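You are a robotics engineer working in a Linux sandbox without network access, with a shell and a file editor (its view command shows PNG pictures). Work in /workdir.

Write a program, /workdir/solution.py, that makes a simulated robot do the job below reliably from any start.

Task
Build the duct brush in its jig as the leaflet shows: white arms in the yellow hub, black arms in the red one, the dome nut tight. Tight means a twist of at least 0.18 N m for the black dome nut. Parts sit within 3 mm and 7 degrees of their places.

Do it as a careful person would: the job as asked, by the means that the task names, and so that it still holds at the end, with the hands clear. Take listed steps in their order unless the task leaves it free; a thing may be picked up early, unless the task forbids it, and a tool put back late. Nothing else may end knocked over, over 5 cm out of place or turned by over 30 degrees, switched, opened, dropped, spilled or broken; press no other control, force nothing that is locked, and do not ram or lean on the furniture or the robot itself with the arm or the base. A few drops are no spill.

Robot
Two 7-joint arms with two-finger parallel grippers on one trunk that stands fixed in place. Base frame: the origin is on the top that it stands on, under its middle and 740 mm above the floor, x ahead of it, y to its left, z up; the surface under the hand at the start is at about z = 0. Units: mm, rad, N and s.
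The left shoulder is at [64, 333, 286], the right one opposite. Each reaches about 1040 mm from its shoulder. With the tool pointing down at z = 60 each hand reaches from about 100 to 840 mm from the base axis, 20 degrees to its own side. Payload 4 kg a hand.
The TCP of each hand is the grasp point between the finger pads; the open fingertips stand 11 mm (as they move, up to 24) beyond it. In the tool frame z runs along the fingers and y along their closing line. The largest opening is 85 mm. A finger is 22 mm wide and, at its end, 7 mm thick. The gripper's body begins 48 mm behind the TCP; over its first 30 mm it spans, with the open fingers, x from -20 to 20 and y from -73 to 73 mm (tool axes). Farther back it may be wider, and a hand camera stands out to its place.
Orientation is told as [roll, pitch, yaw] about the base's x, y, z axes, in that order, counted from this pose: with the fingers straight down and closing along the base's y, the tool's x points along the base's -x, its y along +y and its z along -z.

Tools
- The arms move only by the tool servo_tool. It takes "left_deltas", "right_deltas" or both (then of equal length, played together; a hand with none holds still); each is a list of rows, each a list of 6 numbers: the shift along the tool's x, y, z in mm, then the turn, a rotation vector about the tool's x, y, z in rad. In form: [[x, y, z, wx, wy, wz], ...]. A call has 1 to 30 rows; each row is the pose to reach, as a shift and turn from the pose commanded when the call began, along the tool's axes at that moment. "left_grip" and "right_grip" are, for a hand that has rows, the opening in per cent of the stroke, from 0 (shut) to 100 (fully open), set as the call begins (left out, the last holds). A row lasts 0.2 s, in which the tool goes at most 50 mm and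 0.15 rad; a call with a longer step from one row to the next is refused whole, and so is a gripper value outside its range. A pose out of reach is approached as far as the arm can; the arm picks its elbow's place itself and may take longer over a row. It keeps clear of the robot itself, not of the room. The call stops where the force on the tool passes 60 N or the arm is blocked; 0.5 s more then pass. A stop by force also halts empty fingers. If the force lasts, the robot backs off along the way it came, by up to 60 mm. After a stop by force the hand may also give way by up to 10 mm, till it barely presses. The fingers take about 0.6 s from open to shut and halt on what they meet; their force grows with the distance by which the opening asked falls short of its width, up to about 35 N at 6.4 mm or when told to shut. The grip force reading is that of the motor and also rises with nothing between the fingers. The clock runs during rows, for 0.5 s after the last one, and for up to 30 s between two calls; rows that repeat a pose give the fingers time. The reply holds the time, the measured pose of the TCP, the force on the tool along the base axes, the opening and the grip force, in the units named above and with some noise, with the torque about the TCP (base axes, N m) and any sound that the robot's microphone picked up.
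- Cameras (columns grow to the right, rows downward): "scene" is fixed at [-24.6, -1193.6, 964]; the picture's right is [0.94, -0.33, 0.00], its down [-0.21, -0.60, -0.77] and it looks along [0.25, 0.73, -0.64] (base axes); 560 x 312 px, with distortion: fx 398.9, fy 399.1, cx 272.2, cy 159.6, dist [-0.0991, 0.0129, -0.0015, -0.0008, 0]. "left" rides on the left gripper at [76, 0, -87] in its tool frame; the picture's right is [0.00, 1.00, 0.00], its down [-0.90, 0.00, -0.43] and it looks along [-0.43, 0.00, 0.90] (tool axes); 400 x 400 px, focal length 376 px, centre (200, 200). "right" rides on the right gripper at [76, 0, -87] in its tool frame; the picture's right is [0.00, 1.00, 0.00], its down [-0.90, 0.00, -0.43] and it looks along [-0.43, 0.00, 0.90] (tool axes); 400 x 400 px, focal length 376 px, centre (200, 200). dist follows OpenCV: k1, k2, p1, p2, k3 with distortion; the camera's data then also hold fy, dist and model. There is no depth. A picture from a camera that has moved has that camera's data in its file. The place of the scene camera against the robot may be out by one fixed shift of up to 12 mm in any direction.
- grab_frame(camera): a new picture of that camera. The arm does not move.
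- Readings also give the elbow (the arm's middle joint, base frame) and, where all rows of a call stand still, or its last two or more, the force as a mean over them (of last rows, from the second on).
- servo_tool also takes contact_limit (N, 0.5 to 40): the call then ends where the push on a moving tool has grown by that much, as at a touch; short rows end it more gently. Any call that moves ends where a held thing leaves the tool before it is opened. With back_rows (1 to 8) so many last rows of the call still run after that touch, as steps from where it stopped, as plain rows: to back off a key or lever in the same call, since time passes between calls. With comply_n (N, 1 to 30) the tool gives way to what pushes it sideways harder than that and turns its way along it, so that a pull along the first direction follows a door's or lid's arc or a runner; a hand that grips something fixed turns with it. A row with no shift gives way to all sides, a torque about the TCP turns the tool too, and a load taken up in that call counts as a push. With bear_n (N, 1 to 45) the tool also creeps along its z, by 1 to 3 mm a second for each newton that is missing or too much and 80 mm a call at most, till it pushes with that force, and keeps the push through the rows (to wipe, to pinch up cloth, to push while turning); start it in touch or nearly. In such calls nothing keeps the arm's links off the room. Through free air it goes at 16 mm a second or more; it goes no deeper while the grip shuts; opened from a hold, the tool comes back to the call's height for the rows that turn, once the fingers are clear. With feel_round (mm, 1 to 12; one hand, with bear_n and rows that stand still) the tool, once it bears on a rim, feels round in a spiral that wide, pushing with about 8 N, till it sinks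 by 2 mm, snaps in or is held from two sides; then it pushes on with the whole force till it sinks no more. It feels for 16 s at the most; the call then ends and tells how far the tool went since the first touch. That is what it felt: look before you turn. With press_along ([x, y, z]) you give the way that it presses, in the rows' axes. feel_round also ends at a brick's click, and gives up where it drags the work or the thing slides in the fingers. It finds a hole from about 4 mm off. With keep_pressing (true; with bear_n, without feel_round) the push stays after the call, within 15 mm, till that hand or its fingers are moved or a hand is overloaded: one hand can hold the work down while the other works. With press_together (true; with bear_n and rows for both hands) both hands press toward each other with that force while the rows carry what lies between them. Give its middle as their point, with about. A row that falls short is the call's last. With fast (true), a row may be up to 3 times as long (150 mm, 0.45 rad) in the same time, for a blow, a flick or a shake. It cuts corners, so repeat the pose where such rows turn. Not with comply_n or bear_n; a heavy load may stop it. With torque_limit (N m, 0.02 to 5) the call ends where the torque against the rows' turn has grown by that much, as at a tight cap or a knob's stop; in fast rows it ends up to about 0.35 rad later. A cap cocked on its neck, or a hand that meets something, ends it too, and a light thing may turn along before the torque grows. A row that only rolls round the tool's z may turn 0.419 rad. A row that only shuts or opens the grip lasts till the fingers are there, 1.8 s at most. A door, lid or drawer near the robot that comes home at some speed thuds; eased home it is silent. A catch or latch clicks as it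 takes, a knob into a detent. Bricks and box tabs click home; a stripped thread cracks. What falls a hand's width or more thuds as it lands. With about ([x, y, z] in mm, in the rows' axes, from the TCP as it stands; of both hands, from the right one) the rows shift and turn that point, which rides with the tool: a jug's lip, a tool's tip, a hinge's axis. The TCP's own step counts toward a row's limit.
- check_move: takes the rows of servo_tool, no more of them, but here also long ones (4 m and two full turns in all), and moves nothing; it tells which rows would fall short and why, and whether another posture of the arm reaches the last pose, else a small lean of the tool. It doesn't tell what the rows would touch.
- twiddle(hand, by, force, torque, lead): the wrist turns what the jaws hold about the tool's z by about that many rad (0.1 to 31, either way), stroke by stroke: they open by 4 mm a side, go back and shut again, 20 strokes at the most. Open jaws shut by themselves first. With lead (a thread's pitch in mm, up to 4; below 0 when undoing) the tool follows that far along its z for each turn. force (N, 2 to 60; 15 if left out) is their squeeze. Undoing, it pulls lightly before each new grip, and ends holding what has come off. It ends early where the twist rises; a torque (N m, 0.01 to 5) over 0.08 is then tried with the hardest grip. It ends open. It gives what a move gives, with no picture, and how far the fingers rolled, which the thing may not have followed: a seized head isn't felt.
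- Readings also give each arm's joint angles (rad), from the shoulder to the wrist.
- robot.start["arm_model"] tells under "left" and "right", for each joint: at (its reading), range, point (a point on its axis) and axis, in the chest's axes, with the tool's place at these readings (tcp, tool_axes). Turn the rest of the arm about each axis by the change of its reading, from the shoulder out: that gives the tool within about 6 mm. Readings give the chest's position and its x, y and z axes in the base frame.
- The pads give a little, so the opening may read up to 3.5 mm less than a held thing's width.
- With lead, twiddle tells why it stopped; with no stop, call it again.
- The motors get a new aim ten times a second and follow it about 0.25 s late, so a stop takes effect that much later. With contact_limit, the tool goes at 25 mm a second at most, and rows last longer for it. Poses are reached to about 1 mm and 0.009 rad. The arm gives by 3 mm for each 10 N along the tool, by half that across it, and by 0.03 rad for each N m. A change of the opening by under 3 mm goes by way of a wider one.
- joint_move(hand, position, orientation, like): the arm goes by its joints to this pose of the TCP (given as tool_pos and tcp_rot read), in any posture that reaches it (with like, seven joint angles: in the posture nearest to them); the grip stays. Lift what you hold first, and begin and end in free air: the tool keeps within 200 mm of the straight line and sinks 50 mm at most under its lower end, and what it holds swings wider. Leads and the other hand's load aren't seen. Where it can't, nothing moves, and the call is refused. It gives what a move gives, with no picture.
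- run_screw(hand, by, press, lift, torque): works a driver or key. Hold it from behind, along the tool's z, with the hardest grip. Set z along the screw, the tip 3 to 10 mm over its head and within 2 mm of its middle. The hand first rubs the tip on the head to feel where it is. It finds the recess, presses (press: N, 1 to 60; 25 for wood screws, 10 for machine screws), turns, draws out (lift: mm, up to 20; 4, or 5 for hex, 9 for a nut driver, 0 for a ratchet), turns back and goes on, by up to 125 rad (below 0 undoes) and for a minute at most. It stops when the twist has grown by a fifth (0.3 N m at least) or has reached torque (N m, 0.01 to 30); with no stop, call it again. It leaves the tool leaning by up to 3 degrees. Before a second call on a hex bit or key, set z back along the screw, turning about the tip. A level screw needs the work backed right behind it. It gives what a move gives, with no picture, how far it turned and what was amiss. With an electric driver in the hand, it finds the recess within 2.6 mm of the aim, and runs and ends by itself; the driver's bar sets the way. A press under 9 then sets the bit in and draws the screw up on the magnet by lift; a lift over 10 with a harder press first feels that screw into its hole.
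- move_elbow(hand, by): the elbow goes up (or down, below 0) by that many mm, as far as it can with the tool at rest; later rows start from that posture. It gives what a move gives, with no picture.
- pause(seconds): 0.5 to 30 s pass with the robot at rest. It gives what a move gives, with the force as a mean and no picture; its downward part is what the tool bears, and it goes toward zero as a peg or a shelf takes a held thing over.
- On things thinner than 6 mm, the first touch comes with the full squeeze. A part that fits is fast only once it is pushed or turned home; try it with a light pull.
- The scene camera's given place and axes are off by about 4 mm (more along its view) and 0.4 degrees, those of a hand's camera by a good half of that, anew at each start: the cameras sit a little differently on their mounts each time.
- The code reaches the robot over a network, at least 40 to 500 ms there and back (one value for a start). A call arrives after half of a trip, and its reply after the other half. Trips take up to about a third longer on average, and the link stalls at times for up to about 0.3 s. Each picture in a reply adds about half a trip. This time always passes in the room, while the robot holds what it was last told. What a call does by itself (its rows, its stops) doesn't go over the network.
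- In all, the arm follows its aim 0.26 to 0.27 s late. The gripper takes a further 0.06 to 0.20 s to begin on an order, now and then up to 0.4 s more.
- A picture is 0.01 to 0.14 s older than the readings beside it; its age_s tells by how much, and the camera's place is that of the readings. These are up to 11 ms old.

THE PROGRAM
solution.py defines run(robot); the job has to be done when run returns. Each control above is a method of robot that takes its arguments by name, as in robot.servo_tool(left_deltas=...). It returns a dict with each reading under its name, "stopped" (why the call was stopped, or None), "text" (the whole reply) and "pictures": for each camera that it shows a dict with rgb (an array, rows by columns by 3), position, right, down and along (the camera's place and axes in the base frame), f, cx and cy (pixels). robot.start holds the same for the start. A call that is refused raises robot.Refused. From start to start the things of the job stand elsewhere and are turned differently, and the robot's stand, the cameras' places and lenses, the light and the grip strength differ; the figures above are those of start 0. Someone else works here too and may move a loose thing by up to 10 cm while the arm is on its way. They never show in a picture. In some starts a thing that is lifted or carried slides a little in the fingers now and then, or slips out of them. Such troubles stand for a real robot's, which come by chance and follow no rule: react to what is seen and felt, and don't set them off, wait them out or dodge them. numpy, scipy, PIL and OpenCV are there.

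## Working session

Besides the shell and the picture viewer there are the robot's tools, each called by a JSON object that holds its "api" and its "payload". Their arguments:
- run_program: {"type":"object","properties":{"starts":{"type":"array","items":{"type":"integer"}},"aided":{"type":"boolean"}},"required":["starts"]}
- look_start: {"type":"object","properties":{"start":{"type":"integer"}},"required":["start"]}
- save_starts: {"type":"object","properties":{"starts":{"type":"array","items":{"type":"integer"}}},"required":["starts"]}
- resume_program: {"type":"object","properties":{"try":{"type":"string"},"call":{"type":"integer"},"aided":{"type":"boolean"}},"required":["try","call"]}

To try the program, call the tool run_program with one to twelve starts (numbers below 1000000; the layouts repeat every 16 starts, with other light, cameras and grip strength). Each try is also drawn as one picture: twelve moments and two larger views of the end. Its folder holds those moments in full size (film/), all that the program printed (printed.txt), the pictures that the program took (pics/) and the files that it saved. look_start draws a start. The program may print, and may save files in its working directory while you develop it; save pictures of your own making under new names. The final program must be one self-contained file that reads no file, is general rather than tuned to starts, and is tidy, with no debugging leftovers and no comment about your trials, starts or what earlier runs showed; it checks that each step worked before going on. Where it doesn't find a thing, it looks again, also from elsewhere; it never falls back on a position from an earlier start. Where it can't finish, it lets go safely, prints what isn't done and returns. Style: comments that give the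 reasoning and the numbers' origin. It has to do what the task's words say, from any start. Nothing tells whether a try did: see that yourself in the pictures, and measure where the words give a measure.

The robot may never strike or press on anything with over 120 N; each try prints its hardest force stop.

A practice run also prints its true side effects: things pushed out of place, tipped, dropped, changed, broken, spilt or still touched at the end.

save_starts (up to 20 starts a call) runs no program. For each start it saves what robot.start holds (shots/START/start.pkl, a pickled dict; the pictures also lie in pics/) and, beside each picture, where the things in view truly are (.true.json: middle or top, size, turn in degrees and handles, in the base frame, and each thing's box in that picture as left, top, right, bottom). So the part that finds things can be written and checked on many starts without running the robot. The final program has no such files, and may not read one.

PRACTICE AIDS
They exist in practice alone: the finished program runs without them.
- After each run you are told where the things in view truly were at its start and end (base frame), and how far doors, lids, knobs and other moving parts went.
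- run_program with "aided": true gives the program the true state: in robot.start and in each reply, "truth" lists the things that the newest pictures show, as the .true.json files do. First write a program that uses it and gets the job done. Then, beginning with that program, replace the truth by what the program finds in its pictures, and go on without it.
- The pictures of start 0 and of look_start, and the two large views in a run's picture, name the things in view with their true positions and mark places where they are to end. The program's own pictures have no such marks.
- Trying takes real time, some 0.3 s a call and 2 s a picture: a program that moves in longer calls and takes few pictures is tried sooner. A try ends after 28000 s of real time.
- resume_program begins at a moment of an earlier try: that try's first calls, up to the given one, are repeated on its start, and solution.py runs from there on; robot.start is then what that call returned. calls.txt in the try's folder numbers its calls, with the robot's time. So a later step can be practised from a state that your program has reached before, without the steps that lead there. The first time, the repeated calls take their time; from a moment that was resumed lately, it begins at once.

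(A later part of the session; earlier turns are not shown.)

```bash
cd /workdir && ls && wc -l src/*.py && cat dev.sh build.sh && cat src/p1.py src/p2.py
```

```text
__pycache__
build.sh
core.py
data
dev.sh
dv.py
ed.py
lg.sh
lib0.py
meas.py
mont.py
ortho.py
pics
rp.py
runs
shots
solution.py
src
start0
v
xp.py
  251 src/p1.py
  289 src/p2.py
  314 src/p3.py
  153 src/p4.py
  282 src/p5.py
  202 src/p6.py
  254 src/p7.py
  108 src/tail.py
 1853 total
cd /workdir; sh build.sh; cat core.py src/tail.py > solution.py; python -m py_compile solution.py
cd /workdir; cat src/p[0-9].py > core.py
"""Builds the duct brush in its jig.

Units are mm, rad and N; a pose is a 4 x 4 matrix in the robot's base frame.
"""
from functools import cache
from itertools import product

import cv2
import numpy as np
from scipy import ndimage
from scipy.spatial import cKDTree
from scipy.spatial.transform import Rotation

PI = np.pi
UP = np.array([0., 0., 1.])


class Trouble(Exception):
    """A step did not work; the text says what was seen or felt."""


# ---------------------------------------------------------------- poses

def shift(x=0., y=0., z=0.):
    T = np.eye(4)
    T[:3, 3] = x, y, z
    return T


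def turn(x=0., y=0., z=0.):
    """The pose that only turns, by this rotation vector."""
    T = np.eye(4)
    T[:3, :3] = cv2.Rodrigues(np.array([x, y, z], float))[0]
    return T


def inv(T):
    U = np.eye(4)
    U[:3, :3] = T[:3, :3].T
    U[:3, 3] = -T[:3, 3] @ T[:3, :3]
    return U


def apply(T, points):
    return np.asarray(points) @ T[:3, :3].T + T[:3, 3]


def rotvec(T):
    return Rotation.from_matrix(T[:3, :3]).as_rotvec()


def norm(v):
    return np.linalg.norm(v, axis=-1)


def wrap(angle, period=2 * PI):
    return (angle + period / 2) % period - period / 2


def gap(A, B):
    """The distance and the angle between two poses."""
    return norm(A[:3, 3] - B[:3, 3]), norm(rotvec(inv(A) @ B))


def between(A, B, s):
    D = inv(A) @ B
    return A @ shift(*D[:3, 3] * s) @ turn(*rotvec(D) * s)


def heading(T):
    return np.arctan2(T[1, 0], T[0, 0])


def lean(T):
    """The angle between a pose's z and the upright."""
    return np.arccos(np.clip(T[2, 2], -1, 1))


# Fingers straight down; the tool's x, and with it the camera, points along -x.
DOWN = np.diag([-1., 1., -1., 1.])


# ---------------------------------------------------------------- arms

class Hand:
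    """One arm with its gripper and camera.

    Its moves are planned for the posture with the elbow straight up (third joint
    at zero), in which the joint angles follow from the pose in closed form.
    """

    def __init__(self, link, name):
        self.link, self.name = link, name
        self.side = 1 if name == 'left' else -1
        start = link.robot.start
        model = start['arm_model'][name]
        points = np.array(model['point'])
        self.shoulder = points[1] @ np.array(start['chest axes']) + start['chest position']
        self.upper = norm(points[3] - points[1])
        self.fore = norm(points[5] - points[3])
        self.reach = norm(np.array(model['tcp']) - points[5])
        self.range = np.array(model['range'])
        roll, bend = self.side * UP, [0, 1, 0]
        self.axes = np.array([-roll, bend, roll, bend, roll, bend, roll])
        self.aim = self.pose      # rows count from the pose last commanded, not from the one read
        self.parked = False
        self.trail = []           # the routes it has taken since it last parked, gripped or let go
        self.cast = self.mount = None                 # its camera's colour cast and error on its mount
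        self.part = self.grasp = self.hold = None     # what it holds, how, and that part's pose in the tool's frame

    def read(self, what):
        return self.link.last[f'{self.name}_{what}']

    @property
    def pose(self):
        T = shift(*self.read('tool_pos'))
        T[:3, :3] = Rotation.from_euler('xyz', self.read('tcp_rot')).as_matrix()
        return T @ DOWN

    @property
    def width(self):
        return self.read('gripper_width')

    def joints(self, T):
        """The joint angles for a pose, or None where the wrist is out of reach."""
        d = T[:3, 3] - self.reach * T[:3, 2] - self.shoulder
        a, b, c = self.upper, self.fore, norm(d)
        if not a - b < c < a + b:
            return None
        azimuth = np.arctan2(d[1], d[0])
        bend = PI - np.arccos((a * a + b * b - c * c) / (2 * a * b))
        lift = np.arctan2(norm(d[:2]), d[2]) - np.arccos((a * a + c * c - b * b) / (2 * a * c))
        M = (turn(z=azimuth) @ turn(y=lift + bend))[:3, :3].T @ T[:3, :3] * [-1, -1, 1]
        return np.array([-self.side * azimuth, lift, 0, bend,
                         self.side * np.arctan2(M[1, 2], M[0, 2]), np.arccos(np.clip(M[2, 2], -1, 1)),
                         self.side * np.arctan2(M[2, 1], -M[2, 0])])

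    def frames(self, q):
        """The frame of each joint, and last the tool's; in turn the joints roll about their z and bend about their y."""
        frames = [shift(*self.shoulder)]
        for i, length in enumerate((0, self.upper, 0, self.fore, 0, 0, self.reach)):
            frames.append(frames[-1] @ turn(*self.axes[i] * q[i]) @ shift(z=length))
        return frames[:7] + [frames[7] @ turn(z=PI)]

    def chain(self, q):
        """The elbow, the wrist and the tool's pose at these joint angles."""
        frames = self.frames(q)
        return frames[2][:3, 3], frames[4][:3, 3], frames[7]

    def elbows(self, poses):
        """Where the elbow will be at each of these poses: servo_tool takes the least joint motion for each step."""
        q, found = np.array(self.read('joint angles')), []
        error = self.read('elbow') - self.chain(q)[0]
        for A, B in zip([self.aim, *poses], poses):
            for s in np.linspace(0, 1, int(gap(A, B)[0] / 25) + 3)[1:]:
                *frames, tool = self.frames(q)
                axes = [frame[:3, :3] @ axis for frame, axis in zip(frames, self.axes)]
                slopes = np.array([[*np.cross(axis, tool[:3, 3] - frame[:3, 3]), *axis] for frame, axis in zip(frames, axes)])
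                T = between(A, B, s)
                q = q + np.linalg.pinv(slopes.T) @ np.r_[T[:3, 3] - tool[:3, 3], rotvec(T @ inv(tool))]
            found.append(self.chain(q)[0] + error)
        return np.array(found)

    def slack(self, T):
        """How far (rad) a pose keeps from the joints' stops and from a stretched arm or wrist."""
        q = self.joints(T)
        if q is None:
            return -1.
        room = np.minimum(q - self.range[:, 0], self.range[:, 1] - q)
        room[[0, 4, 6]] -= 0.2      # these three take up the elbow's sideways wander
        room[3] *= 3                # the elbow's bend is not touched by it
        return min(room.min(), q[3] - 0.3, q[5] - 0.25)

    def path(self, A, B):
        """Poses from A to B along which every joint turns evenly, so that none meets its stop."""
        a, b = self.joints(A), self.joints(B)
        n = int(np.abs(b - a).max() / 0.12) + 1
        return [self.chain(a + (b - a) * (i + 1) / n)[2] for i in range(n)]

    def rows(self, poses):
        steps = [inv(self.aim) @ T for T in poses]
        return {f'{self.name}_deltas': [[float(v) for v in (*D[:3, 3], *rotvec(D))] for D in steps]}

    def can_follow(self, poses):
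        """Asks the robot whether the arm would get through these poses without meeting the robot itself."""
        some = [poses[round(i)] for i in np.linspace(0, len(poses) - 1, min(len(poses), 30))]
        return 'would meet' not in self.link.call('check_move', **self.rows(some))['text']

    def servo(self, poses, grip=None, **options):
        """One servo call with a row for each pose; grip is the opening in mm. Returns why it stopped."""
        options.update(self.rows(poses))
        if grip is not None:
            options[f'{self.name}_grip'] = float(np.clip(grip / 0.85, 0, 100))
        stopped = self.link.call('servo_tool', **options)['stopped']
        if stopped or 'bear_n' in options or 'comply_n' in options:
            self.aim = self.pose
            return stopped
        # Poses are reached to about 1 mm and 0.009 rad; a miss beyond that means that the aim was misjudged.
        far, angle = gap(self.pose, poses[-1])
        self.aim = between(self.pose, poses[-1], 0.7 / max(1, far, angle / 0.009))
        return 'the arm fell short' if far > 12 or angle > 0.1 else None

    def move(self, *poses, grip=None, step=45., **options):
        """Goes through the poses in straight lines, step mm a row; returns why it stopped, or None."""
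        todo = list(poses)
        while todo:
            at, rows = self.aim, []
            # A call ends before its turn nears half a circle, where rotation vectors jump.
            while todo and len(rows) < 30 and gap(self.aim, at)[1] < 2.6:
                far, angle = gap(at, todo[0])
                n = int(max(far / step, angle / 0.135)) + 1
                at = between(at, todo[0], 1 / n)
                rows.append(at)
                if n == 1:
                    todo.pop(0)
            stopped = self.servo(rows, grip, **options)
            if stopped:
                return stopped
        return None

    def go(self, *poses, **options):
        """A move through free air."""
        if stopped := self.move(*poses, **options):
            raise Trouble(f'the {self.name} hand was stopped: {stopped}')

    def grip(self, opening):
        self.servo([self.aim], opening)

    def swing(self, T):
        """Goes to a pose by the joints, which also sets the elbow straight up again."""
        self.link.call('joint_move', hand=self.name, position=T[:3, 3].tolist(), like=self.joints(T).tolist(),
                       orientation=Rotation.from_matrix((T @ DOWN)[:3, :3]).as_euler('xyz').tolist())
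        self.aim = T if gap(self.pose, T)[0] < 3 else self.pose

    def shot(self):
        return self.link.call('grab_frame', camera=self.name)['pictures'][self.name], self.pose, self.width


class Link:
    """The robot with its latest readings."""

    def __init__(self, robot):
        self.robot, self.last = robot, robot.start

    def call(self, tool, **arguments):
        try:
            reply = getattr(self.robot, tool)(**arguments)
        except self.robot.Refused as refusal:
            raise Trouble(f'{tool} was refused: {refusal}') from None
        self.last = {**self.last, **reply}
        return self.last


# ---------------------------------------------------------------- shapes
# All sizes were measured from close pictures. Every shape is a list of convex pieces, each
# given by its corners. A part's frame lies in the middle of its foot, with z up as it is built in.

def ring(radius, *heights, n=48):
    a = np.arange(n) * 2 * PI / n
    return np.vstack([np.c_[radius * np.cos(a), radius * np.sin(a), np.full(n, z)] for z in heights])


def hexagon(*heights, across=12.):
    """The arbor's section, with one flat facing x."""
    return apply(turn(z=PI / 6), ring(across / np.sqrt(3), *heights, n=6))


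def box(xs, ys, zs):
    return np.array([[x, y, z] for x in xs for y in ys for z in zs], float)


def fingertip(opening):
    """How far the fingertips stand beyond the TCP (felt on the table)."""
    return np.interp(opening, [0, 12, 30, 42, 60, 85], [24, 24.5, 23.7, 22.1, 18.5, 11])


def finger_pieces(opening):
    """Pad, finger, knuckle and linkage of both sides, in the tool's frame."""
    y, tip, part = opening / 2, fingertip(opening), opening / 85
    linkage = [[x, *yz] for x in (-14, 14) for yz in ((y + 15, tip - 42), (20, -85), (y + 31, tip - 46),
                                                      (62 + 8 * part, -60 - 24 * part))]
    pieces = [box((-11, 11), (y, y + 7), (tip - 37.5, tip)), box((-8, 8), (y + 7, y + 16), (tip - 42, tip - 11)),
              box((-19.5, 19.5), (y + 2, y + 19), (-55, tip - 37)), np.array(linkage)]
    return [piece * [1, side, 1] for piece in pieces for side in (1, -1)]


# Palm, wrist and hand camera.
BODY_PIECES = [box((-20, 20), (-38, 38), (-78, -48)), box((-40, 40), (-40, 40), (-310, -78)),
               box((40, 100), (-48, 48), (-125, -78))]
CAMERA = np.array([76., 0., -87.])
GAZE = np.array([-0.432, 0., 0.902])

ARMS, HUBS = ('white', 'black'), ('yellow', 'red')
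NAMES = dict(jig='jig', arbor='arbor', yellow='yellow hub', red='red hub', white='white arm',
             black='black arm', disc='cover disc', nut='dome nut')
POCKET_RADIUS, POCKET_FLOOR = 36., 4.
# The red hub's pockets lie between the flats of its bore, the yellow hub's face them.
POCKETS = {kind: [turn(z=first + k * PI / 3) @ shift(POCKET_RADIUS, 0, POCKET_FLOOR) for k in range(6)]
           for kind, first in (('yellow', 0.), ('red', PI / 6))}
BLOCK = box((-8, 8), (-6, 6), (0, 24))
WIRE = shift(z=18) @ turn(y=PI / 2)     # its z runs along an arm's wire
BRISTLES = apply(WIRE, ring(11.5, 21, 86, n=16))
DOME = np.vstack([ring(15.7, 0, 15, n=24)] +
                 [ring(15.7 * np.cos(a), 18 + 16.5 * np.sin(a), n=24) for a in np.linspace(0, 1.2, 6)])
SOLIDS = dict(
    jig=[ring(65, 0, 15), np.vstack([ring(24, 15), ring(20, 42)])],
    arbor=[hexagon(0, 22), ring(16, 22, 27, n=24), hexagon(27, 83), ring(4, 83, 115, n=12)],
    disc=[ring(48.7, 0, 4.2), ring(13, 4, 17, n=24)], nut=[DOME],
    **{kind: [ring(48.7, 0, 15.8), ring(13, 16, 28, n=24)] for kind in HUBS},
    **{kind: [BLOCK, BRISTLES, apply(WIRE, ring(1.5, 8, 21, n=4))] for kind in ARMS})


class Part:
    def __init__(self, kind, pose):
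        self.kind, self.pose = kind, pose
        self.support = 0.       # the share of its outline that was found in the pictures
        self.tried = []         # the (hand, grasp) pairs already used on it

    @property
    def middle(self):
        low, high = (f(np.vstack(SOLIDS[self.kind]), 0) for f in (np.min, np.max))
        return apply(self.pose, (low + high) / 2)

    @property
    def upright(self):
        return lean(self.pose) < 0.45

    def solids(self):
        return [apply(self.pose, piece) for piece in SOLIDS[self.kind]]


# ---------------------------------------------------------------- pictures

def ramp(x, zero, one):
    return np.clip((x - zero) / (one - zero), 0, 1)


def blur(image, sigma):
    return cv2.GaussianBlur(image, (0, 0), sigma)


def chroma(rgb):
    """log(R / G) and log(B / G), which shade and exposure leave alone."""
    logs = np.log(blur(rgb.astype(np.float32), 0.9) + 4)
    return logs[..., 0] - logs[..., 1], logs[..., 2] - logs[..., 1]


def colour_cast(pictures):
    """A camera's colour cast, from the table's green, which lies at (-0.14, -0.11) without one."""
    both = np.concatenate([np.stack(chroma(p['rgb']), -1)[:250].reshape(-1, 2) for p in pictures])
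    # The grey fingers in the lower corners say roughly where grey lies; the table is far larger.
    grey = np.median(np.concatenate([np.stack(chroma(p['rgb']), -1)[310:380, [8, 16, 384, 392]].reshape(-1, 2)
                                     for p in pictures]), 0)
    green = grey + [-0.14, -0.11]
    for radius in (0.09, 0.06, 0.05, 0.05):
        green = np.median(both[norm(both - green) < radius], 0)
    return green - [-0.14, -0.11]


class View:
    """A hand camera's picture, with maps (0 to 1) of what each pixel shows."""

    def __init__(self, picture, tool, opening, cast, mount):
        self.told = shift(*picture['position'])
        self.told[:3, :3] = Rotation.from_matrix(np.c_[picture['right'], picture['down'], picture['along']]).as_matrix()
        self.tool, self.opening = tool, opening
        self.f, self.centre = picture['f'], np.array([picture['cx'], picture['cy']]) - 0.5
        rgb = picture['rgb'].astype(np.float32)
        self.shape = rgb.shape[:2]
        self.place(mount)

        u, v = (c - np.float32(k) for c, k in zip(chroma(rgb), cast))
        # The table (-0.14, -0.11), the boards (0.16, -0.29) and their blends lie on one line;
        # greyness is the distance from it, 1 at the colourless parts.
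        greyness = (0.51 * u + 0.86 * v) / 0.166 + 1
        yellow, red = ramp(v, -0.5, -0.8), ramp(u + 0.5 * v, 0.25, 0.65)
        blue = ramp(v - 0.6 * u, 0.12, 0.3)
        grey = ramp(greyness, 0.2, 0.8) * (1 - red) * (1 - blue)
        ground = ramp(greyness, 0.65, 0.35) * (1 - yellow)
        # Table and boards are about as bright in green, so that channel scales the brightness.
        level = np.median(rgb[..., 1][self.free & (ground >= min(0.5, ground[self.free].max()))])
        self.rgb = blur(rgb / level, 0.5)
        light = self.rgb[..., 1]
        wood = ground * ramp(u - 0.6 * v, 0.05, 0.2)
        self.maps = dict(yellow=yellow, red=red, blue=blue, grey=grey, ground=ground, light=light,
                         wood=wood, green=(ground - wood) * ramp(light, 0.45, 0.65), dark=ramp(light, 0.9, 0.1),
                         white=grey * ramp(light, 0.55, 0.95), black=ramp(light, 1.0, 0.6) * (0.15 + 0.85 * grey))
        for kind in ARMS:       # bristles stand in rows 3 mm apart
            self.maps[kind + ' fuzz'] = blur(self.maps[kind], 2.2)

    def place(self, mount):
        """Sets the camera's error on its mount (None while unknown) and masks the fingers."""
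        self.pose = self.told if mount is None else self.told @ mount
        # A mount that is 5 mm off moves the fingers by 20 pixels.
        self.free = self.beside([apply(self.tool, piece) for piece in finger_pieces(self.opening)],
                                20 if mount is None else 2)

    def beside(self, pieces, margin):
        """The pixels that keep this many pixels from the pieces."""
        hidden = np.zeros(self.shape, np.uint8)
        for piece in pieces:
            cv2.fillConvexPoly(hidden, cv2.convexHull(np.int32(self.project(piece))), 1)
        return cv2.dilate(hidden, np.ones((2 * margin + 1,) * 2, np.uint8)) == 0

    def project(self, points, pose=None):
        local = apply(inv(self.pose if pose is None else pose), points)
        return local[..., :2] / np.maximum(local[..., 2:], 5) * self.f + self.centre

    def sample(self, image, pixels):
        pixels = np.float32(pixels)
        return cv2.remap(image, pixels[..., 0], pixels[..., 1], cv2.INTER_LINEAR, borderMode=cv2.BORDER_REPLICATE)

    def shows(self, pixels, border=4):
        size = np.array(self.shape[::-1])
        cells = np.clip(np.round(pixels).astype(int), 0, size - 1)
        return ((pixels > border) & (pixels < size - 1 - border)).all(-1) & self.free[cells[..., 1], cells[..., 0]]


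class Grid:
    """A map of the table; columns run along x and rows along y."""

    def __init__(self, low, high, cell):
        self.low, self.cell = np.array(low, float), cell
        self.size = tuple(int(n) for n in (np.array(high) - self.low) / cell + 1)
        self.xy = np.stack(np.meshgrid(*[self.low[i] + cell * np.arange(self.size[i]) for i in (0, 1)]), -1)

    def blank(self):
        return np.zeros(self.size[::-1], np.float32)

    def cells(self, points):
        return (np.asarray(points)[..., :2] - self.low) / self.cell

    def at(self, image, points):
        cells = np.clip(np.round(self.cells(points)).astype(int), 0, np.array(self.size) - 1)
        return image[cells[..., 1], cells[..., 0]]

    def footprint(self, piece, grow=0.):
        mask = np.zeros(self.size[::-1], np.uint8)
        hull = cv2.convexHull(np.int32(self.cells(piece) * 8))
        cv2.fillConvexPoly(mask, hull, 1, shift=3)
        if grow:
            cv2.polylines(mask, [hull], True, 1, max(1, round(2 * grow / self.cell)), shift=3)
        return mask > 0

    def lay(self, view, image, z):
        """The image as it would lie on the level z; zero where the view does not show that level."""
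        world = np.array([[self.cell, 0, self.low[0]], [0, self.cell, self.low[1]], [0, 0, z], [0, 0, 1]])
        lens = np.array([[view.f, 0, view.centre[0]], [0, view.f, view.centre[1]], [0, 0, 1]])
        return cv2.warpPerspective(np.float32(image), lens @ (inv(view.pose) @ world)[:3], self.size,
                                   flags=cv2.INTER_LINEAR | cv2.WARP_INVERSE_MAP)

    def mosaic(self, views, names, z, covers=()):
        """The mean of the views' maps on the level z; steep sight counts most, as it has least parallax."""
        sums, total = {name: self.blank() for name in names}, self.blank()
        for view in views:
            slant = norm(self.xy - view.pose[:2, 3]) / (view.pose[2, 3] - z)
            weight, shown = np.float32(1 / (1 + (slant / 0.4) ** 4)), view.free & view.beside(covers, 3)
            total += weight * self.lay(view, shown, z)
            for name in names:
                sums[name] += weight * self.lay(view, view.maps[name] * shown, z)
        return {name: image / (total + 1e-4) for name, image in sums.items()}, total > 0.01


# ---------------------------------------------------------------- finding parts

def patch(xs, ys):
    """Points that fill a rectangle and its mirror image across the x axis."""
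    points = box(np.arange(xs[0], xs[1] + 0.1), np.arange(ys[0], ys[1] + 0.1), [0])
    return np.vstack([points, points * [1, -1, 1]])


def annulus(inner, outer):
    points = patch((-outer, outer), (0, outer))
    return points[(norm(points) >= inner) & (norm(points) <= outer)]


# How each part looks from above: its pose on the table, the number of headings to try, and marks.
# A mark is a map, where it is high, where it is low, and how much the latter counts; the marks multiply.
LYING_ARBOR = shift(z=19.3) @ turn(y=PI / 2 + 0.136) @ turn(z=PI / 2)      # it rests on its flange and on its tip
LOOKS = dict(
    jig=[(shift(), 1, [('blue', annulus(10, 58), annulus(71, 77), 1.)])],
    disc=[(shift(), 1, [('grey', annulus(16, 43), annulus(54, 60), 1.)])],
    nut=[(shift(), 1, [('black', annulus(0, 12), annulus(22, 27), 1.)])],
    arbor=[(shift(), 1, [('white', annulus(9, 14), annulus(20, 25), 1.)]),
           (LYING_ARBOR, 90, [('white', patch((2, 112), (0, 2)), patch((34, 112), (11, 15)), 1.),
                              ('white', patch((22, 27), (0, 9)), patch((36, 46), (11, 15)), 0.5)])],
    **{kind: [(shift(), 1, [(kind, annulus(0, 44), annulus(54, 60), 1.)])] for kind in HUBS},
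    **{kind: [(shift(), 72, [(kind, patch((24, 82), (3, 9)),
                              np.vstack([patch((24, 82), (16, 19)), patch((91, 97), (0, 10))]), 1.),
                             ('white', patch((-5, 5), (0, 4)),
                              np.vstack([patch((11, 16), (5, 10)), patch((-16, -12), (0, 5))]), 1.)])]
       for kind in ARMS})
MOSAIC_MAPS = ('blue', 'grey', 'white', 'black', 'yellow', 'red', 'wood', 'green', 'ground')
MOSAIC_LEVEL = 22.      # about the height of what shows of most parts


def match(grid, maps, marks, headings):
    """For each cell the best score of a part's marks, and the heading that gives it."""
    best, best_heading = grid.blank(), grid.blank()
    for angle in np.arange(headings) * 2 * PI / headings:
        score = 1.
        for name, high, low, weight in marks:
            cells = np.round(apply(turn(z=angle), np.vstack([high, low]))[:, :2] / grid.cell).astype(int)
            corner = np.minimum(cells.min(0), 0)
            kernel = np.zeros((np.maximum(cells.max(0), 0) - corner + 1)[::-1], np.float32)
            np.add.at(kernel, tuple((cells - corner).T[::-1]),
                      np.r_[np.full(len(high), 1 / len(high)), np.full(len(low), -weight / len(low))])
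            answer = cv2.filter2D(maps[name], -1, kernel, anchor=tuple(int(c) for c in -corner),
                                  borderType=cv2.BORDER_CONSTANT)
            score = score * np.clip(answer, 0, 1) ** (1 / len(marks))
        best_heading[score > best] = angle
        best = np.maximum(best, score)
    return best, best_heading


def find(grid, maps, wanted, favour):
    """The likeliest parts, up to so many of each kind, to about 4 mm; favour weighs the cells."""
    answers = [(kind, rest, *match(grid, maps, marks, headings))
               for kind, count in wanted.items() if count for rest, headings, marks in LOOKS[kind]]
    on_board = blur(maps['wood'], 12 / grid.cell) > 0.5 * blur(maps['ground'], 12 / grid.cell)
    parts = []
    while answers:
        kind, rest, score, headings = max(answers, key=lambda a: (a[2] * favour).max())
        cell = np.unravel_index((score * favour).argmax(), score.shape)
        if score[cell] * (favour[cell] > 0) < 0.45:     # true parts score 0.65 or more
            break
        part = Part(kind, shift(*grid.xy[cell], 9. * on_board[cell]) @ turn(z=headings[cell]) @ rest)
        part.score = score[cell]
        parts.append(part)
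        if sum(p.kind == kind for p in parts) == wanted[kind]:
            answers = [a for a in answers if a[0] != kind]
        # No other part can lie on this one.
        covered = np.any([grid.footprint(piece, 5) for piece in part.solids()], 0)
        for other, other_rest, other_score, other_headings in answers:
            other_score[covered] = 0
            if other_rest is LYING_ARBOR or other in ARMS:
                for reach in (30, 55, 80):
                    other_score[grid.at(covered, grid.xy + reach * np.stack(
                        [np.cos(other_headings), np.sin(other_headings)], -1))] = 0
    return parts
```

```bash
cd /workdir && cat src/p3.py src/p4.py
```

```text
# ---------------------------------------------------------------- measuring parts
# A part is measured by laying the outlines of its pieces on the edges in the pictures. An outline is
# (corners, map, sharp, covers): the map is higher inside than outside (None: any edge will do), a sharp
# outline is finished on the plain colour edge, and covers are pieces that can hide it.

def hub_outlines(kind):
    return [(SOLIDS[kind][0], kind, True, []), (ring(48.7, 15.7), None, True, [])] + [
        (apply(pocket, box((-8.2, 8.2), (-6.2, 6.2), [11.7])), 'dark', True, [SOLIDS[kind][1]])
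        for pocket in POCKETS[kind]]


def arm_outlines(kind, up):
    """The bristles, and the block's face that looks up; its edges are bevelled by 0.8 mm."""
    face = (box((-7.7, 7.7), (-5.6, 5.6), [23.3]) if abs(up[1]) < 0.7 else
            box((-7.8, 7.8), [5.4 * np.sign(up[1])], (0.4, 23.6)))
    return [(face, 'white', True, [BRISTLES]), (BRISTLES, kind + ' fuzz', False, [BLOCK])]


def outlines(part):
    kind, solids = part.kind, SOLIDS[part.kind]
    if kind == 'jig':
        return [(solids[0], 'blue', False, []), (ring(65, 15, n=64), None, True, []),
                (ring(20, 42), None, True, []), (hexagon(42, across=12.1), 'dark', True, [])]
    if kind in HUBS:
        return hub_outlines(kind)
    if kind in ARMS:
        return arm_outlines(kind, part.pose[2, :3])
    if kind == 'disc':
        return [(solids[0], 'grey', True, []), (ring(12.8, 16.8), None, True, []), (ring(7.5, 16.5), None, True, [])]
    if kind == 'nut':
        return [(DOME, 'black', True, [])]
    stub, flange, shaft, neck = solids
    if part.upright:        # the upright shaft mirrors the table; only flange and thread stand out
        return [(ring(15.8, 26.6), 'white', True, [shaft, neck]), (ring(3.9, 102, 114.5, n=12), 'white', True, [])]
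    return [(stub, 'white', False, [flange]), (flange, 'white', False, [stub, shaft]),
            (shaft, 'white', False, [flange, neck]), (neck, 'white', True, [shaft])]


def hull(view, points):
    """The corners on a piece's outline in a picture, their pixels, and the outward normals of its sides."""
    pixels = view.project(points)
    order = cv2.convexHull(np.float32(pixels), returnPoints=False)[:, 0]
    sides = np.roll(pixels[order], -1, 0) - pixels[order]
    return order, pixels[order], sides[:, ::-1] * [1, -1] / (norm(sides)[:, None] + 1e-9)


def trace(view, pose, outline, covers=()):
    """Points every few pixels along what shows of an outline: in the part's frame, as pixels, and their normals."""
    corners = outline[0]
    order, pixels, normals = hull(view, apply(pose, corners))
    lengths = norm(np.roll(pixels, -1, 0) - pixels)
    ends = np.cumsum(lengths)
    marks = np.arange(1.5, ends[-1], max(3., ends[-1] / 90))
    side = np.searchsorted(ends, marks)
    back = ((ends[side] - marks) / lengths[side])[:, None]
    points = corners[order[side]] * back + corners[np.roll(order, -1)[side]] * (1 - back)
    pixels, normals = view.project(apply(pose, points)), normals[side]
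    keep = view.shows(pixels) & view.shows(pixels + 2 * normals)
    for cover in [apply(pose, piece) for piece in outline[3]] + list(covers):
        _, rim, outward = hull(view, cover)
        keep &= ((pixels[:, None] - rim) * outward).sum(-1).max(1) > 2
    return points[keep], pixels[keep], normals[keep]


def edge_profile(view, name, pixels, normals, offsets):
    """How strong an edge (about 0 to 1) lies at each offset along each normal."""
    along = normals[:, None, ::-1] * [1, -1]
    spots = pixels[:, None] + offsets[:, None] * normals[:, None]
    image = view.rgb if name is None else view.maps[name]
    span = 2.5 if name and 'fuzz' in name else 0.8 if name is None else 1.3
    inner, outer = (sum(view.sample(image, spots + s * span * normals[:, None] + k * along) for k in (-1, 0, 1)) / 3
                    for s in (-1, 1))
    return norm(inner - outer) * 2.5 if name is None else (inner - outer) * 1.6


def match_edges(view, pose, lines, radius, covers):
    """Outline points with the edge found near each: points, edge pixels, normals, weights, outline numbers."""
    found = []
    for number, outline in enumerate(lines):
        _, name, sharp, _ = outline
        if name is None and radius > 4:
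            continue
        points, pixels, normals = trace(view, pose, outline, covers)
        if not len(points):
            continue
        offsets = np.arange(-radius - 1, radius + 1.01, 0.5 if radius > 3 else 0.25)
        strength = edge_profile(view, None if sharp and radius <= 2 else name, pixels, normals, offsets)
        middle = strength[:, 1:-1]
        peaks = (middle >= strength[:, :-2]) & (middle >= strength[:, 2:])
        pull = np.minimum(middle, 1 + middle / 20) * peaks * np.exp(-0.7 * (offsets[1:-1] / radius) ** 2)
        best = pull.argmax(1)
        rows = np.arange(len(best))
        weights = ramp(middle[rows, best] * peaks[rows, best], 0.08, 0.4) * (0.5 if 'fuzz' in str(name) else 1.)
        found.append((points, pixels + offsets[best + 1, None] * normals, normals, weights, np.full(len(best), number)))
    return [np.concatenate(column) for column in zip(*found)]


# How far a pose may stray from its guess: x, y, z in mm, then turns about them, in the part's frame.
LOOSE = np.array([20, 20, 20, 0.3, 0.3, 0.3])
LEVEL = np.array([20, 20, 20, 1e-4, 1e-4, 0.3])
ON_TABLE = np.array([20, 20, 0.5, 1e-4, 1e-4, 0.3])


def fit(part, views, play=LOOSE, radii=(10, 6, 3, 2, 1.5), covers=(), lines=None, pivot=None, mount=None):
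    """The part moved onto its edges in the views; its support is the share of outline that found them.

    The play counts from the pivot, a pose in the part's frame (else from the middle of the outlines).
    Given a mount (a list with one pose), the camera's error on its mount is fitted as well.
    """
    lines = lines or outlines(part)
    pivot = shift(*np.vstack([line[0] for line in lines]).mean(0)) if pivot is None else pivot
    spread = np.r_[play, [3, 3, 3, 0.01, 0.01, 0.01] if mount else []]      # the mount's, as the task gives it
    x = np.zeros(len(spread))
    if mount:
        x[6:] = np.r_[mount[0][:3, 3], rotvec(mount[0])] / spread[6:]

    def unpack(x):
        step = x * spread
        pose = part.pose @ pivot @ shift(*step[:3]) @ turn(*step[3:6]) @ inv(pivot)
        return pose, shift(*step[6:9]) @ turn(*step[9:]) if mount else None

    def errors(x):
        pose, error = unpack(x)
        return np.concatenate([((view.project(apply(pose, m[0]), view.told @ error if mount else None) - m[1])
                                * m[2]).sum(1) for view, m in matches])

    result = Part(part.kind, part.pose)
    for radius in radii:
        matches = [(view, m) for view in views if (m := match_edges(view, result.pose, lines, radius, covers))]
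        if not matches:
            return result
        weights = np.concatenate([m[3] for _, m in matches])
        for _ in range(4):      # Gauss-Newton; edges far from their outline count less and less
            off = errors(x)
            slopes = np.stack([(errors(x + 1e-3 * unit) - off) / 1e-3 for unit in np.eye(len(x))], 1)
            w = 0.3 * weights / (1 + (off / (0.4 * radius)) ** 2)       # neighbouring points err alike
            x = x - np.linalg.solve(slopes.T @ (w[:, None] * slopes) + np.eye(len(x)), slopes.T @ (w * off) + x)
        result.pose, error = unpack(x)
        if mount:
            mount[0] = error
            for view in views:
                view.place(error)
    numbers = np.concatenate([m[4] for _, m in matches])
    soft = np.array(['fuzz' in str(line[1]) for line in lines])[numbers]
    good = np.minimum(weights * (1 + soft), 1) * (np.abs(errors(x)) < np.where(soft, 2.5, 1.))
    result.support = np.mean([good[numbers == n].mean() for n in np.unique(numbers)])
    return result


def best_spin(part, views, lines, covers=()):
    """The part turned about its axis so that these outlines, which repeat every 60 degrees, lie on edges."""
    angles = np.radians(np.arange(-30, 30, 2.))
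    scores = np.zeros(len(angles))
    for i, angle in enumerate(angles):
        for view in views:
            for outline in lines:
                _, pixels, normals = trace(view, part.pose @ turn(z=angle), outline, covers)
                if len(pixels):
                    scores[i] += edge_profile(view, outline[1], pixels, normals, np.zeros(1)).clip(0, 1).sum()
    return Part(part.kind, part.pose @ turn(z=angles[ndimage.gaussian_filter1d(scores, 1, mode='wrap').argmax()]))


def arbor_spin(part, views):
    """The upright arbor turned so that the six edges of its shaft and taper lie on the faint lines between its faces."""
    angles = np.radians(np.arange(0, 360, 2.))
    heights = np.arange(29., 87., 1.)
    radii = np.interp(heights, [82.5, 88], [6.85, 4.3])
    scores = np.zeros(len(angles))
    for view in views:
        eye = apply(inv(part.pose), view.pose[:3, 3])
        facing = np.cos(angles - np.arctan2(eye[1], eye[0]))
        pixels = view.project(apply(part.pose, np.stack(np.broadcast_arrays(
            np.cos(angles)[:, None] * radii, np.sin(angles)[:, None] * radii, heights), -1)))
        along = pixels[:, -8] - pixels[:, 0]
        across = (along[:, ::-1] * [1, -1] / norm(along)[:, None])[:, None] * 0.8
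        step = view.sample(view.rgb, pixels + across) - view.sample(view.rgb, pixels - across)
        strength = np.sqrt(norm(ndimage.uniform_filter1d(step, 7, axis=1))).mean(1)
        # Only edges well inside the silhouette tell the turn; the silhouette itself hardly changes.
        weight = ramp(facing, 0.45, 0.65)
        scores += weight * (strength - np.average(strength, weights=weight))
    scores = ndimage.gaussian_filter1d(scores.reshape(6, -1).sum(0), 1, mode='wrap')
    return Part('arbor', part.pose @ turn(z=angles[scores.argmax()] - PI / 6))


def levelled(part, views, doubt):
    """A part whose lean is within the doubt of its measure is taken to stand flat."""
    if lean(part.pose) > doubt:
        return part
    middle = Part(part.kind, shift()).middle
    flat = shift(*part.middle) @ turn(z=heading(part.pose)) @ shift(*-middle)
    return fit(Part(part.kind, flat), views, LEVEL * [1, 1, 1, 1, 1, 1e-3 if part.kind == 'nut' else 1], (4, 2, 1.5))


def measure(guess, views, covers=()):
    """A part's pose from close views, in whichever of its ways of lying fits best."""
    kind = guess.kind
    if kind == 'jig' or kind in HUBS:
        lines, play = outlines(guess), ON_TABLE if kind == 'jig' else LOOSE
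        keyed = 3 if kind == 'jig' else 2
        part = fit(guess, views, play * [1, 1, 1, 1, 1, 1e-3], (16, 8, 4, 3), covers, lines[:keyed])
        return fit(best_spin(part, views, lines[keyed:], covers), views, play, (5, 3, 2, 1.5), covers)
    if kind == 'disc':
        return fit(guess, views, LOOSE * [1, 1, 1, 1, 1, 1e-3], (16, 8, 4, 3, 2, 1.5), covers)
    if kind == 'arbor' and guess.upright:
        part = fit(guess, views, LEVEL * [1, 1, 1, 1, 1, 1e-3])
        part.pose = arbor_spin(part, views).pose
        return part
    if kind == 'arbor':
        return fit(guess, views, [20, 20, 20, 0.04, 0.1, 1e-4])
    if kind == 'nut':
        centre = guess.pose @ shift(z=17)
        ways = [shift(), turn(x=PI)] + [turn(z=k * PI / 3) @ turn(y=PI / 2) for k in range(6)]
        fits = [fit(Part(kind, centre @ way @ shift(z=-17)), views, LOOSE * [1, 1, 1, 1, 1, 1e-3]) for way in ways]
        nut = max(fits, key=lambda part: part.support)
        return levelled(nut, views, 0.16) if nut.upright else nut
    # An arm stands on its block, or lies on either side, the bristles lifting its tip by 14 degrees.
    ways = [shift()] + [turn(y=-0.24) @ shift(z=7.5) @ turn(x=side * PI / 2) @ shift(z=-18) for side in (1, -1)]
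    fits = [fit(Part(kind, guess.pose @ way), views, [20, 20, 20, 0.06, 0.3, 0.3]) for way in ways]
    return levelled(max(fits, key=lambda part: part.support), views, 0.075)


# ---------------------------------------------------------------- the bench

def square(grid, size):
    return np.ones((int(size / grid.cell) | 1,) * 2, np.uint8)


def solid_blocks(grid, mask, size):
    """What is left of a mask where squares of this size fit in, once its holes are filled."""
    return cv2.morphologyEx(np.uint8(ndimage.binary_fill_holes(mask)), cv2.MORPH_OPEN, square(grid, size)) > 0


def table_edges(grid, green):
    """The table's front, right and left edge, as far as it has been seen."""
    xs, ys = (grid.low[i] + grid.cell * np.flatnonzero((green > 0.5).sum(i) * grid.cell > 60) for i in (0, 1))
    if not len(xs) or not len(ys):
        raise Trouble('the pictures show no table')
    return xs[-1], ys[0], ys[-1]


class Bench:
    """The walls and the height of all that stands on the table, other than the parts."""

    def __init__(self, shoulders):
        """Until it has been seen, the table is taken to be full, and a wall to stand right by the left arm."""
        self.grid, self.shoulders = Grid((-60, -900), (860, 900), 2.), shoulders
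        self.walls = [680., -2000., 442.]       # front, right, left
        self.height = np.float32(np.interp(self.grid.xy[..., 0], [560, 700], [170, 330]))
        self.table = self.open = None

    def learn(self, views):
        grid = self.grid
        x, y = grid.xy[..., 0], grid.xy[..., 1]
        maps, seen = grid.mosaic(views, ('green', 'wood', 'white', 'ground'), 5.)
        front, right, left = table_edges(grid, maps['green'])
        self.table = (x < front) & (y > right) & (y < left)

        def walled(beyond):     # walls are white; an edge that was not seen counts as one
            strip = seen & (beyond > 15) & (beyond < 60)
            return strip.sum() < 200 or maps['white'][strip].mean() > 0.5
        self.walls = [front, right if walled(right - y) else -2000., left if walled(y - left) else 2000.]

        self.height = grid.blank()
        boards = cv2.morphologyEx(np.uint8((maps['wood'] > 0.5) & self.table), cv2.MORPH_OPEN, square(grid, 14))
        for contour in cv2.findContours(boards, cv2.RETR_EXTERNAL, cv2.CHAIN_APPROX_SIMPLE)[0]:
            if cv2.contourArea(contour) * grid.cell ** 2 > 150 ** 2:
                self.add_board(cv2.boxPoints(cv2.minAreaRect(contour)) * grid.cell + grid.low, (left + right) / 2)

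        # The basket shows sharply on the level of its rim, 105 mm; the cloth in it may stand higher.
        back = self.table & (x > 300)
        tall = solid_blocks(grid, (grid.mosaic(views, ('ground',), 105.)[0]['ground'] < 0.7) & back, 140)
        self.height[tall] = 108
        self.height[ndimage.binary_erosion(tall, iterations=15)] = 135
        # The white leaflet leans back by 40 degrees, up to 300 mm; its foot lies 16 mm before its white face.
        white = blur(maps['white'], 20) > 0.55 * blur(np.float32(seen & (maps['ground'] < 0.7)), 20)
        leaflet = solid_blocks(grid, (tall | (maps['ground'] < 0.7)) & back & white, 100)
        if leaflet.any():
            foot = np.percentile(x[leaflet], 2) - 16
            under = (x > foot) & (y > y[leaflet].min() - 20) & (y < y[leaflet].max() + 4)
            self.height[under] = np.minimum(25 + 1.3 * (x[under] - foot), 330)
        # The arms' own bases and the trunk between them, with the distance that the robot keeps from them.
        for spot, radius in [(s[:2], 56) for s in self.shoulders] + [((0, 0), 75)]:
            self.height[norm(grid.xy - spot) < radius] = 340
        self.open = self.table & (self.height < 35) & (x > 70)

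    def add_board(self, corners, middle):
        """A board is 9 mm thick, with a rail along its inner edge; the left one also bears the arbor's holder."""
        side = np.sign(corners[:, 1].mean() - middle)
        inner = corners[np.argsort(side * corners[:, 1])[:2]]
        near, far = inner[np.argsort(inner[:, 0])]
        frame = shift(*far) @ turn(z=np.arctan2(*(far - near)[::-1]))
        pieces = [(np.c_[corners, np.zeros(4)], 9.5),
                  (apply(frame, box((-270, -8), (side * 17, side * 41), [0])), 16.5)]
        if side > 0:
            pieces.append((apply(frame @ shift(-56, 198), ring(18, 0)), 30))
        for piece, top in pieces:
            self.height[self.grid.footprint(piece)] = top

    def search(self, views, wanted, loose, built, around=None):
        """Finds the wanted parts (kind: count), all over the table or around a point, leaving aside the known ones."""
        if around is None:
            grid = Grid(self.grid.xy[self.table].min(0), self.grid.xy[self.table].max(0), 2.)
        else:
            grid = Grid(around[:2] - 190, around[:2] + 190, 1.5)
        maps, _ = grid.mosaic(views, MOSAIC_MAPS, MOSAIC_LEVEL, [piece for part in built for piece in part.solids()])
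        free = self.grid.at(self.open, grid.xy)
        for part in loose:
            for piece in part.solids():
                free &= ~grid.footprint(piece, 4)
        for image in maps.values():
            image *= free
        return find(grid, maps, wanted, free if around is None else free * (1 - norm(grid.xy - around[:2]) / 600))


# ---------------------------------------------------------------- keeping clear

# Room to keep, sideways and above: for a grasp in a tight place, for an easy one, and on the way.
TIGHT, EASY, WIDE = (2, 1), (8, 1), (15, 12)
ELBOW_RADIUS, WRIST_RADIUS = 66., 58.


def skin(piece):
    """Points all over an eight-cornered piece, 6 mm apart on small ones."""
    points = piece.reshape(2, 2, 2, 3)
    for axis in range(3):
        a, b = np.take(points, [0], axis), np.take(points, [-1], axis)
        steps = np.linspace(0, 1, min(int(norm(b - a).max() / 6) + 2, 8))
        points = np.concatenate([a + (b - a) * s for s in steps], axis)
    inner = np.zeros(points.shape[:3], bool)
    inner[1:-1, 1:-1, 1:-1] = True
    return points[~inner]


@cache
def gripper(*openings):
    """Points on the gripper, in the tool's frame, with the fingers at each of these openings."""
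    return np.vstack([skin(piece) for piece in BODY_PIECES + sum((finger_pieces(w) for w in openings), [])])


def bulk(part):
    """Points on and in a part."""
    return np.vstack([piece * s + piece.mean(0) * (1 - s) for piece in part.solids() for s in (1, 0.6, 0.2)])


class Room:
    """What a hand has to keep clear of: the walls, and one height for each spot of the table."""

    def __init__(self, bench, pieces):
        self.grid, self.walls, self.height = bench.grid, bench.walls, bench.height.copy()
        for piece in pieces:
            under = self.grid.footprint(piece)
            self.height[under] = np.maximum(self.height[under], piece[:, 2].max())
        self.widened = {}

    def tops(self, side):
        """The greatest height within this distance of each spot."""
        if side not in self.widened:
            size = 2 * round(side / self.grid.cell) + 1
            self.widened[side] = cv2.dilate(self.height, cv2.getStructuringElement(cv2.MORPH_ELLIPSE, (size, size)))
        return self.widened[side]

    def inside(self, points, side):
        front, right, left = self.walls
        return points[:, 0].max() < front - side and right + side < points[:, 1].min() and points[:, 1].max() < left - side

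    def clear(self, points, margin):
        side, above = margin
        return self.inside(points, side) and (points[:, 2] > self.grid.at(self.tops(side), points) + above).all()

    def admits(self, hand, T, shape, margin):
        """Whether the arm can take this pose with this shape, given in the tool's frame."""
        if hand.slack(T) < 0.05:
            return False
        # The arm's links stay above all things but the walls.
        elbow, wrist, _ = hand.chain(hand.joints(T))
        return (self.inside(elbow[None], ELBOW_RADIUS + 14) and self.inside(wrist[None], WRIST_RADIUS + margin[0] / 2)
                and self.clear(apply(T, shape), margin))

    def passes(self, hand, poses, shape, margin):
        for A, B in zip(poses, poses[1:]):
            far, angle = gap(A, B)
            n = int((far + 100 * angle) / 20) + 1
            if not all(self.admits(hand, between(A, B, (i + 1) / n), shape, margin) for i in range(n)):
                return False
        return True

    def route(self, hand, goal, shape, inward):
        """The lowest way to a pose, or None: straight up, so far towards the table's middle, across, and back down."""
        start = hand.aim
        for level in np.arange(min(start[2, 3], goal[2, 3]), 700, 25):
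            above = [shift(z=max(0, level - T[2, 3])) @ T for T in (start, goal)]
            ways = [np.array([380, 0]) - T[:2, 3] for T in above]
            inner = [shift(*way * min(1, inward / (norm(way) + 1))) @ T for way, T in zip(ways, above)]
            if not all(self.admits(hand, T, shape, WIDE) for T in inner):
                continue
            across = hand.path(*inner)
            if self.passes(hand, [inner[0], *across], shape, WIDE) and all(
                    self.passes(hand, ends, shape, (0, WIDE[1])) for ends in zip(above, inner)):
                # The arm follows late; a pose given twice keeps it from cutting that corner.
                return [above[0], inner[0], *across, above[1], above[1], goal]
        return None

    def viewpoints(self, hand, targets, distances, slants):
        """The poses from which the camera has all these points in free sight, aimed at their middle."""
        poses = []
        for distance, slant, k in product(distances, slants, range(12)):
            T = aiming(np.mean(targets, 0), distance, k * PI / 6, slant)
            sight = np.concatenate([np.linspace(target, apply(T, CAMERA), 30)[4:] for target in targets])
            if T[0, 3] > 100 and hand.slack(T) > 0.15 and self.admits(hand, T, gripper(85), WIDE) and self.clear(sight, TIGHT):
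                poses.append(T)
        return poses


UPRIGHT_SLANT = np.arcsin(-GAZE[0])     # the camera's slant when the fingers point straight down


def aiming(target, distance, azimuth, slant):
    """The tool's pose for a look at a point, towards the azimuth and slanted from the vertical."""
    return shift(*target) @ turn(z=azimuth) @ turn(y=UPRIGHT_SLANT - slant) @ DOWN @ shift(*-CAMERA - distance * GAZE)


# ---------------------------------------------------------------- grasps

class Grasp:
    """A way to hold a part. A plain one is fit to build the part in; any other only gets it out of an awkward place."""

    def __init__(self, tips, width, plain, cost):
        self.pose = tips @ DOWN @ shift(z=-fingertip(width))       # the tool in the part's frame
        self.width, self.plain, self.cost = width, plain, cost


# The width to grip, the height of the fingertips, and how often the grip repeats round the part. Arbor and
# hubs are held on their flats; the fingertips stay 2 to 3 mm above the pockets, the plates and the disc.
GRIPS = dict(jig=(41, 24, 12), arbor=(12, 60, 6), yellow=(24, 18.5, 6), red=(24, 18.5, 6),
             white=(12, 14.5, 2), black=(12, 14.5, 2), disc=(26, 7, 12), nut=(31.4, 4, 12))


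@cache
def grasps(kind):
    width, tips, count = GRIPS[kind]
    spins = [turn(z=2 * PI * k / count + (PI / 6 if count == 6 else 0)) for k in range(count)]
    found = [Grasp(shift(z=tips) @ spin, width, True, 0.) for spin in spins]
    if kind == 'arbor':     # a slanted hand holds it lower down, near its centre of mass
        found += [Grasp(shift(z=46) @ spin @ turn(y=pitch) @ shift(z=-4), width, True, 1.5 + abs(pitch))
                  for spin, pitch in product(spins, (-0.8, -0.55, -0.3, 0.3, 0.55, 0.8))]
        return found + [Grasp(shift(z=42) @ spin @ turn(y=pitch) @ shift(z=-7), width, False, 1.)
                        for spin, pitch in product(spins, (-PI / 2, PI / 2))]
    # A finger is 22 mm wide: slanted, its corner reaches lower than its middle.
    found += [Grasp(shift(z=tips + 11 * np.sin(abs(pitch))) @ spin @ turn(y=pitch), width, False, abs(pitch))
              for spin, pitch in product(spins, (-0.8, -0.55, -0.3, 0.3, 0.55, 0.8))]
    if kind in ARMS:        # by the bristles, from any side
        found += [Grasp(shift(60, 0, 18) @ turn(x=k * PI / 24) @ spin @ turn(y=pitch) @ shift(z=-past), 24., False,
                        1.7 + abs(pitch) - past / 10)
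                  for k, spin, pitch, past in product(range(-17, 18), spins, (-0.5, 0, 0.5), (7, 3))]
    if kind == 'nut':       # by its skirt, from the side or from below
        found += [Grasp(shift(z=9) @ spin @ turn(y=pitch) @ shift(z=-past), width, False, 1.)
                  for spin, (pitch, past) in product(spins, ((-PI / 2, 7), (PI / 2, 7), (PI, 9), (PI - 0.3, 7), (PI + 0.3, 7)))]
    return found


def side_by_side(first, second):
    """Whether a second hand can reach in and take this grasp while the first one holds."""
    holder = cKDTree(apply(first.pose, gripper(first.width, first.width + 16)))
    taker = gripper(second.width, second.width + 18)
    return all(holder.query(apply(second.pose @ shift(z=-back), taker))[0].min() > 4 for back in (0, 15, 30))
```

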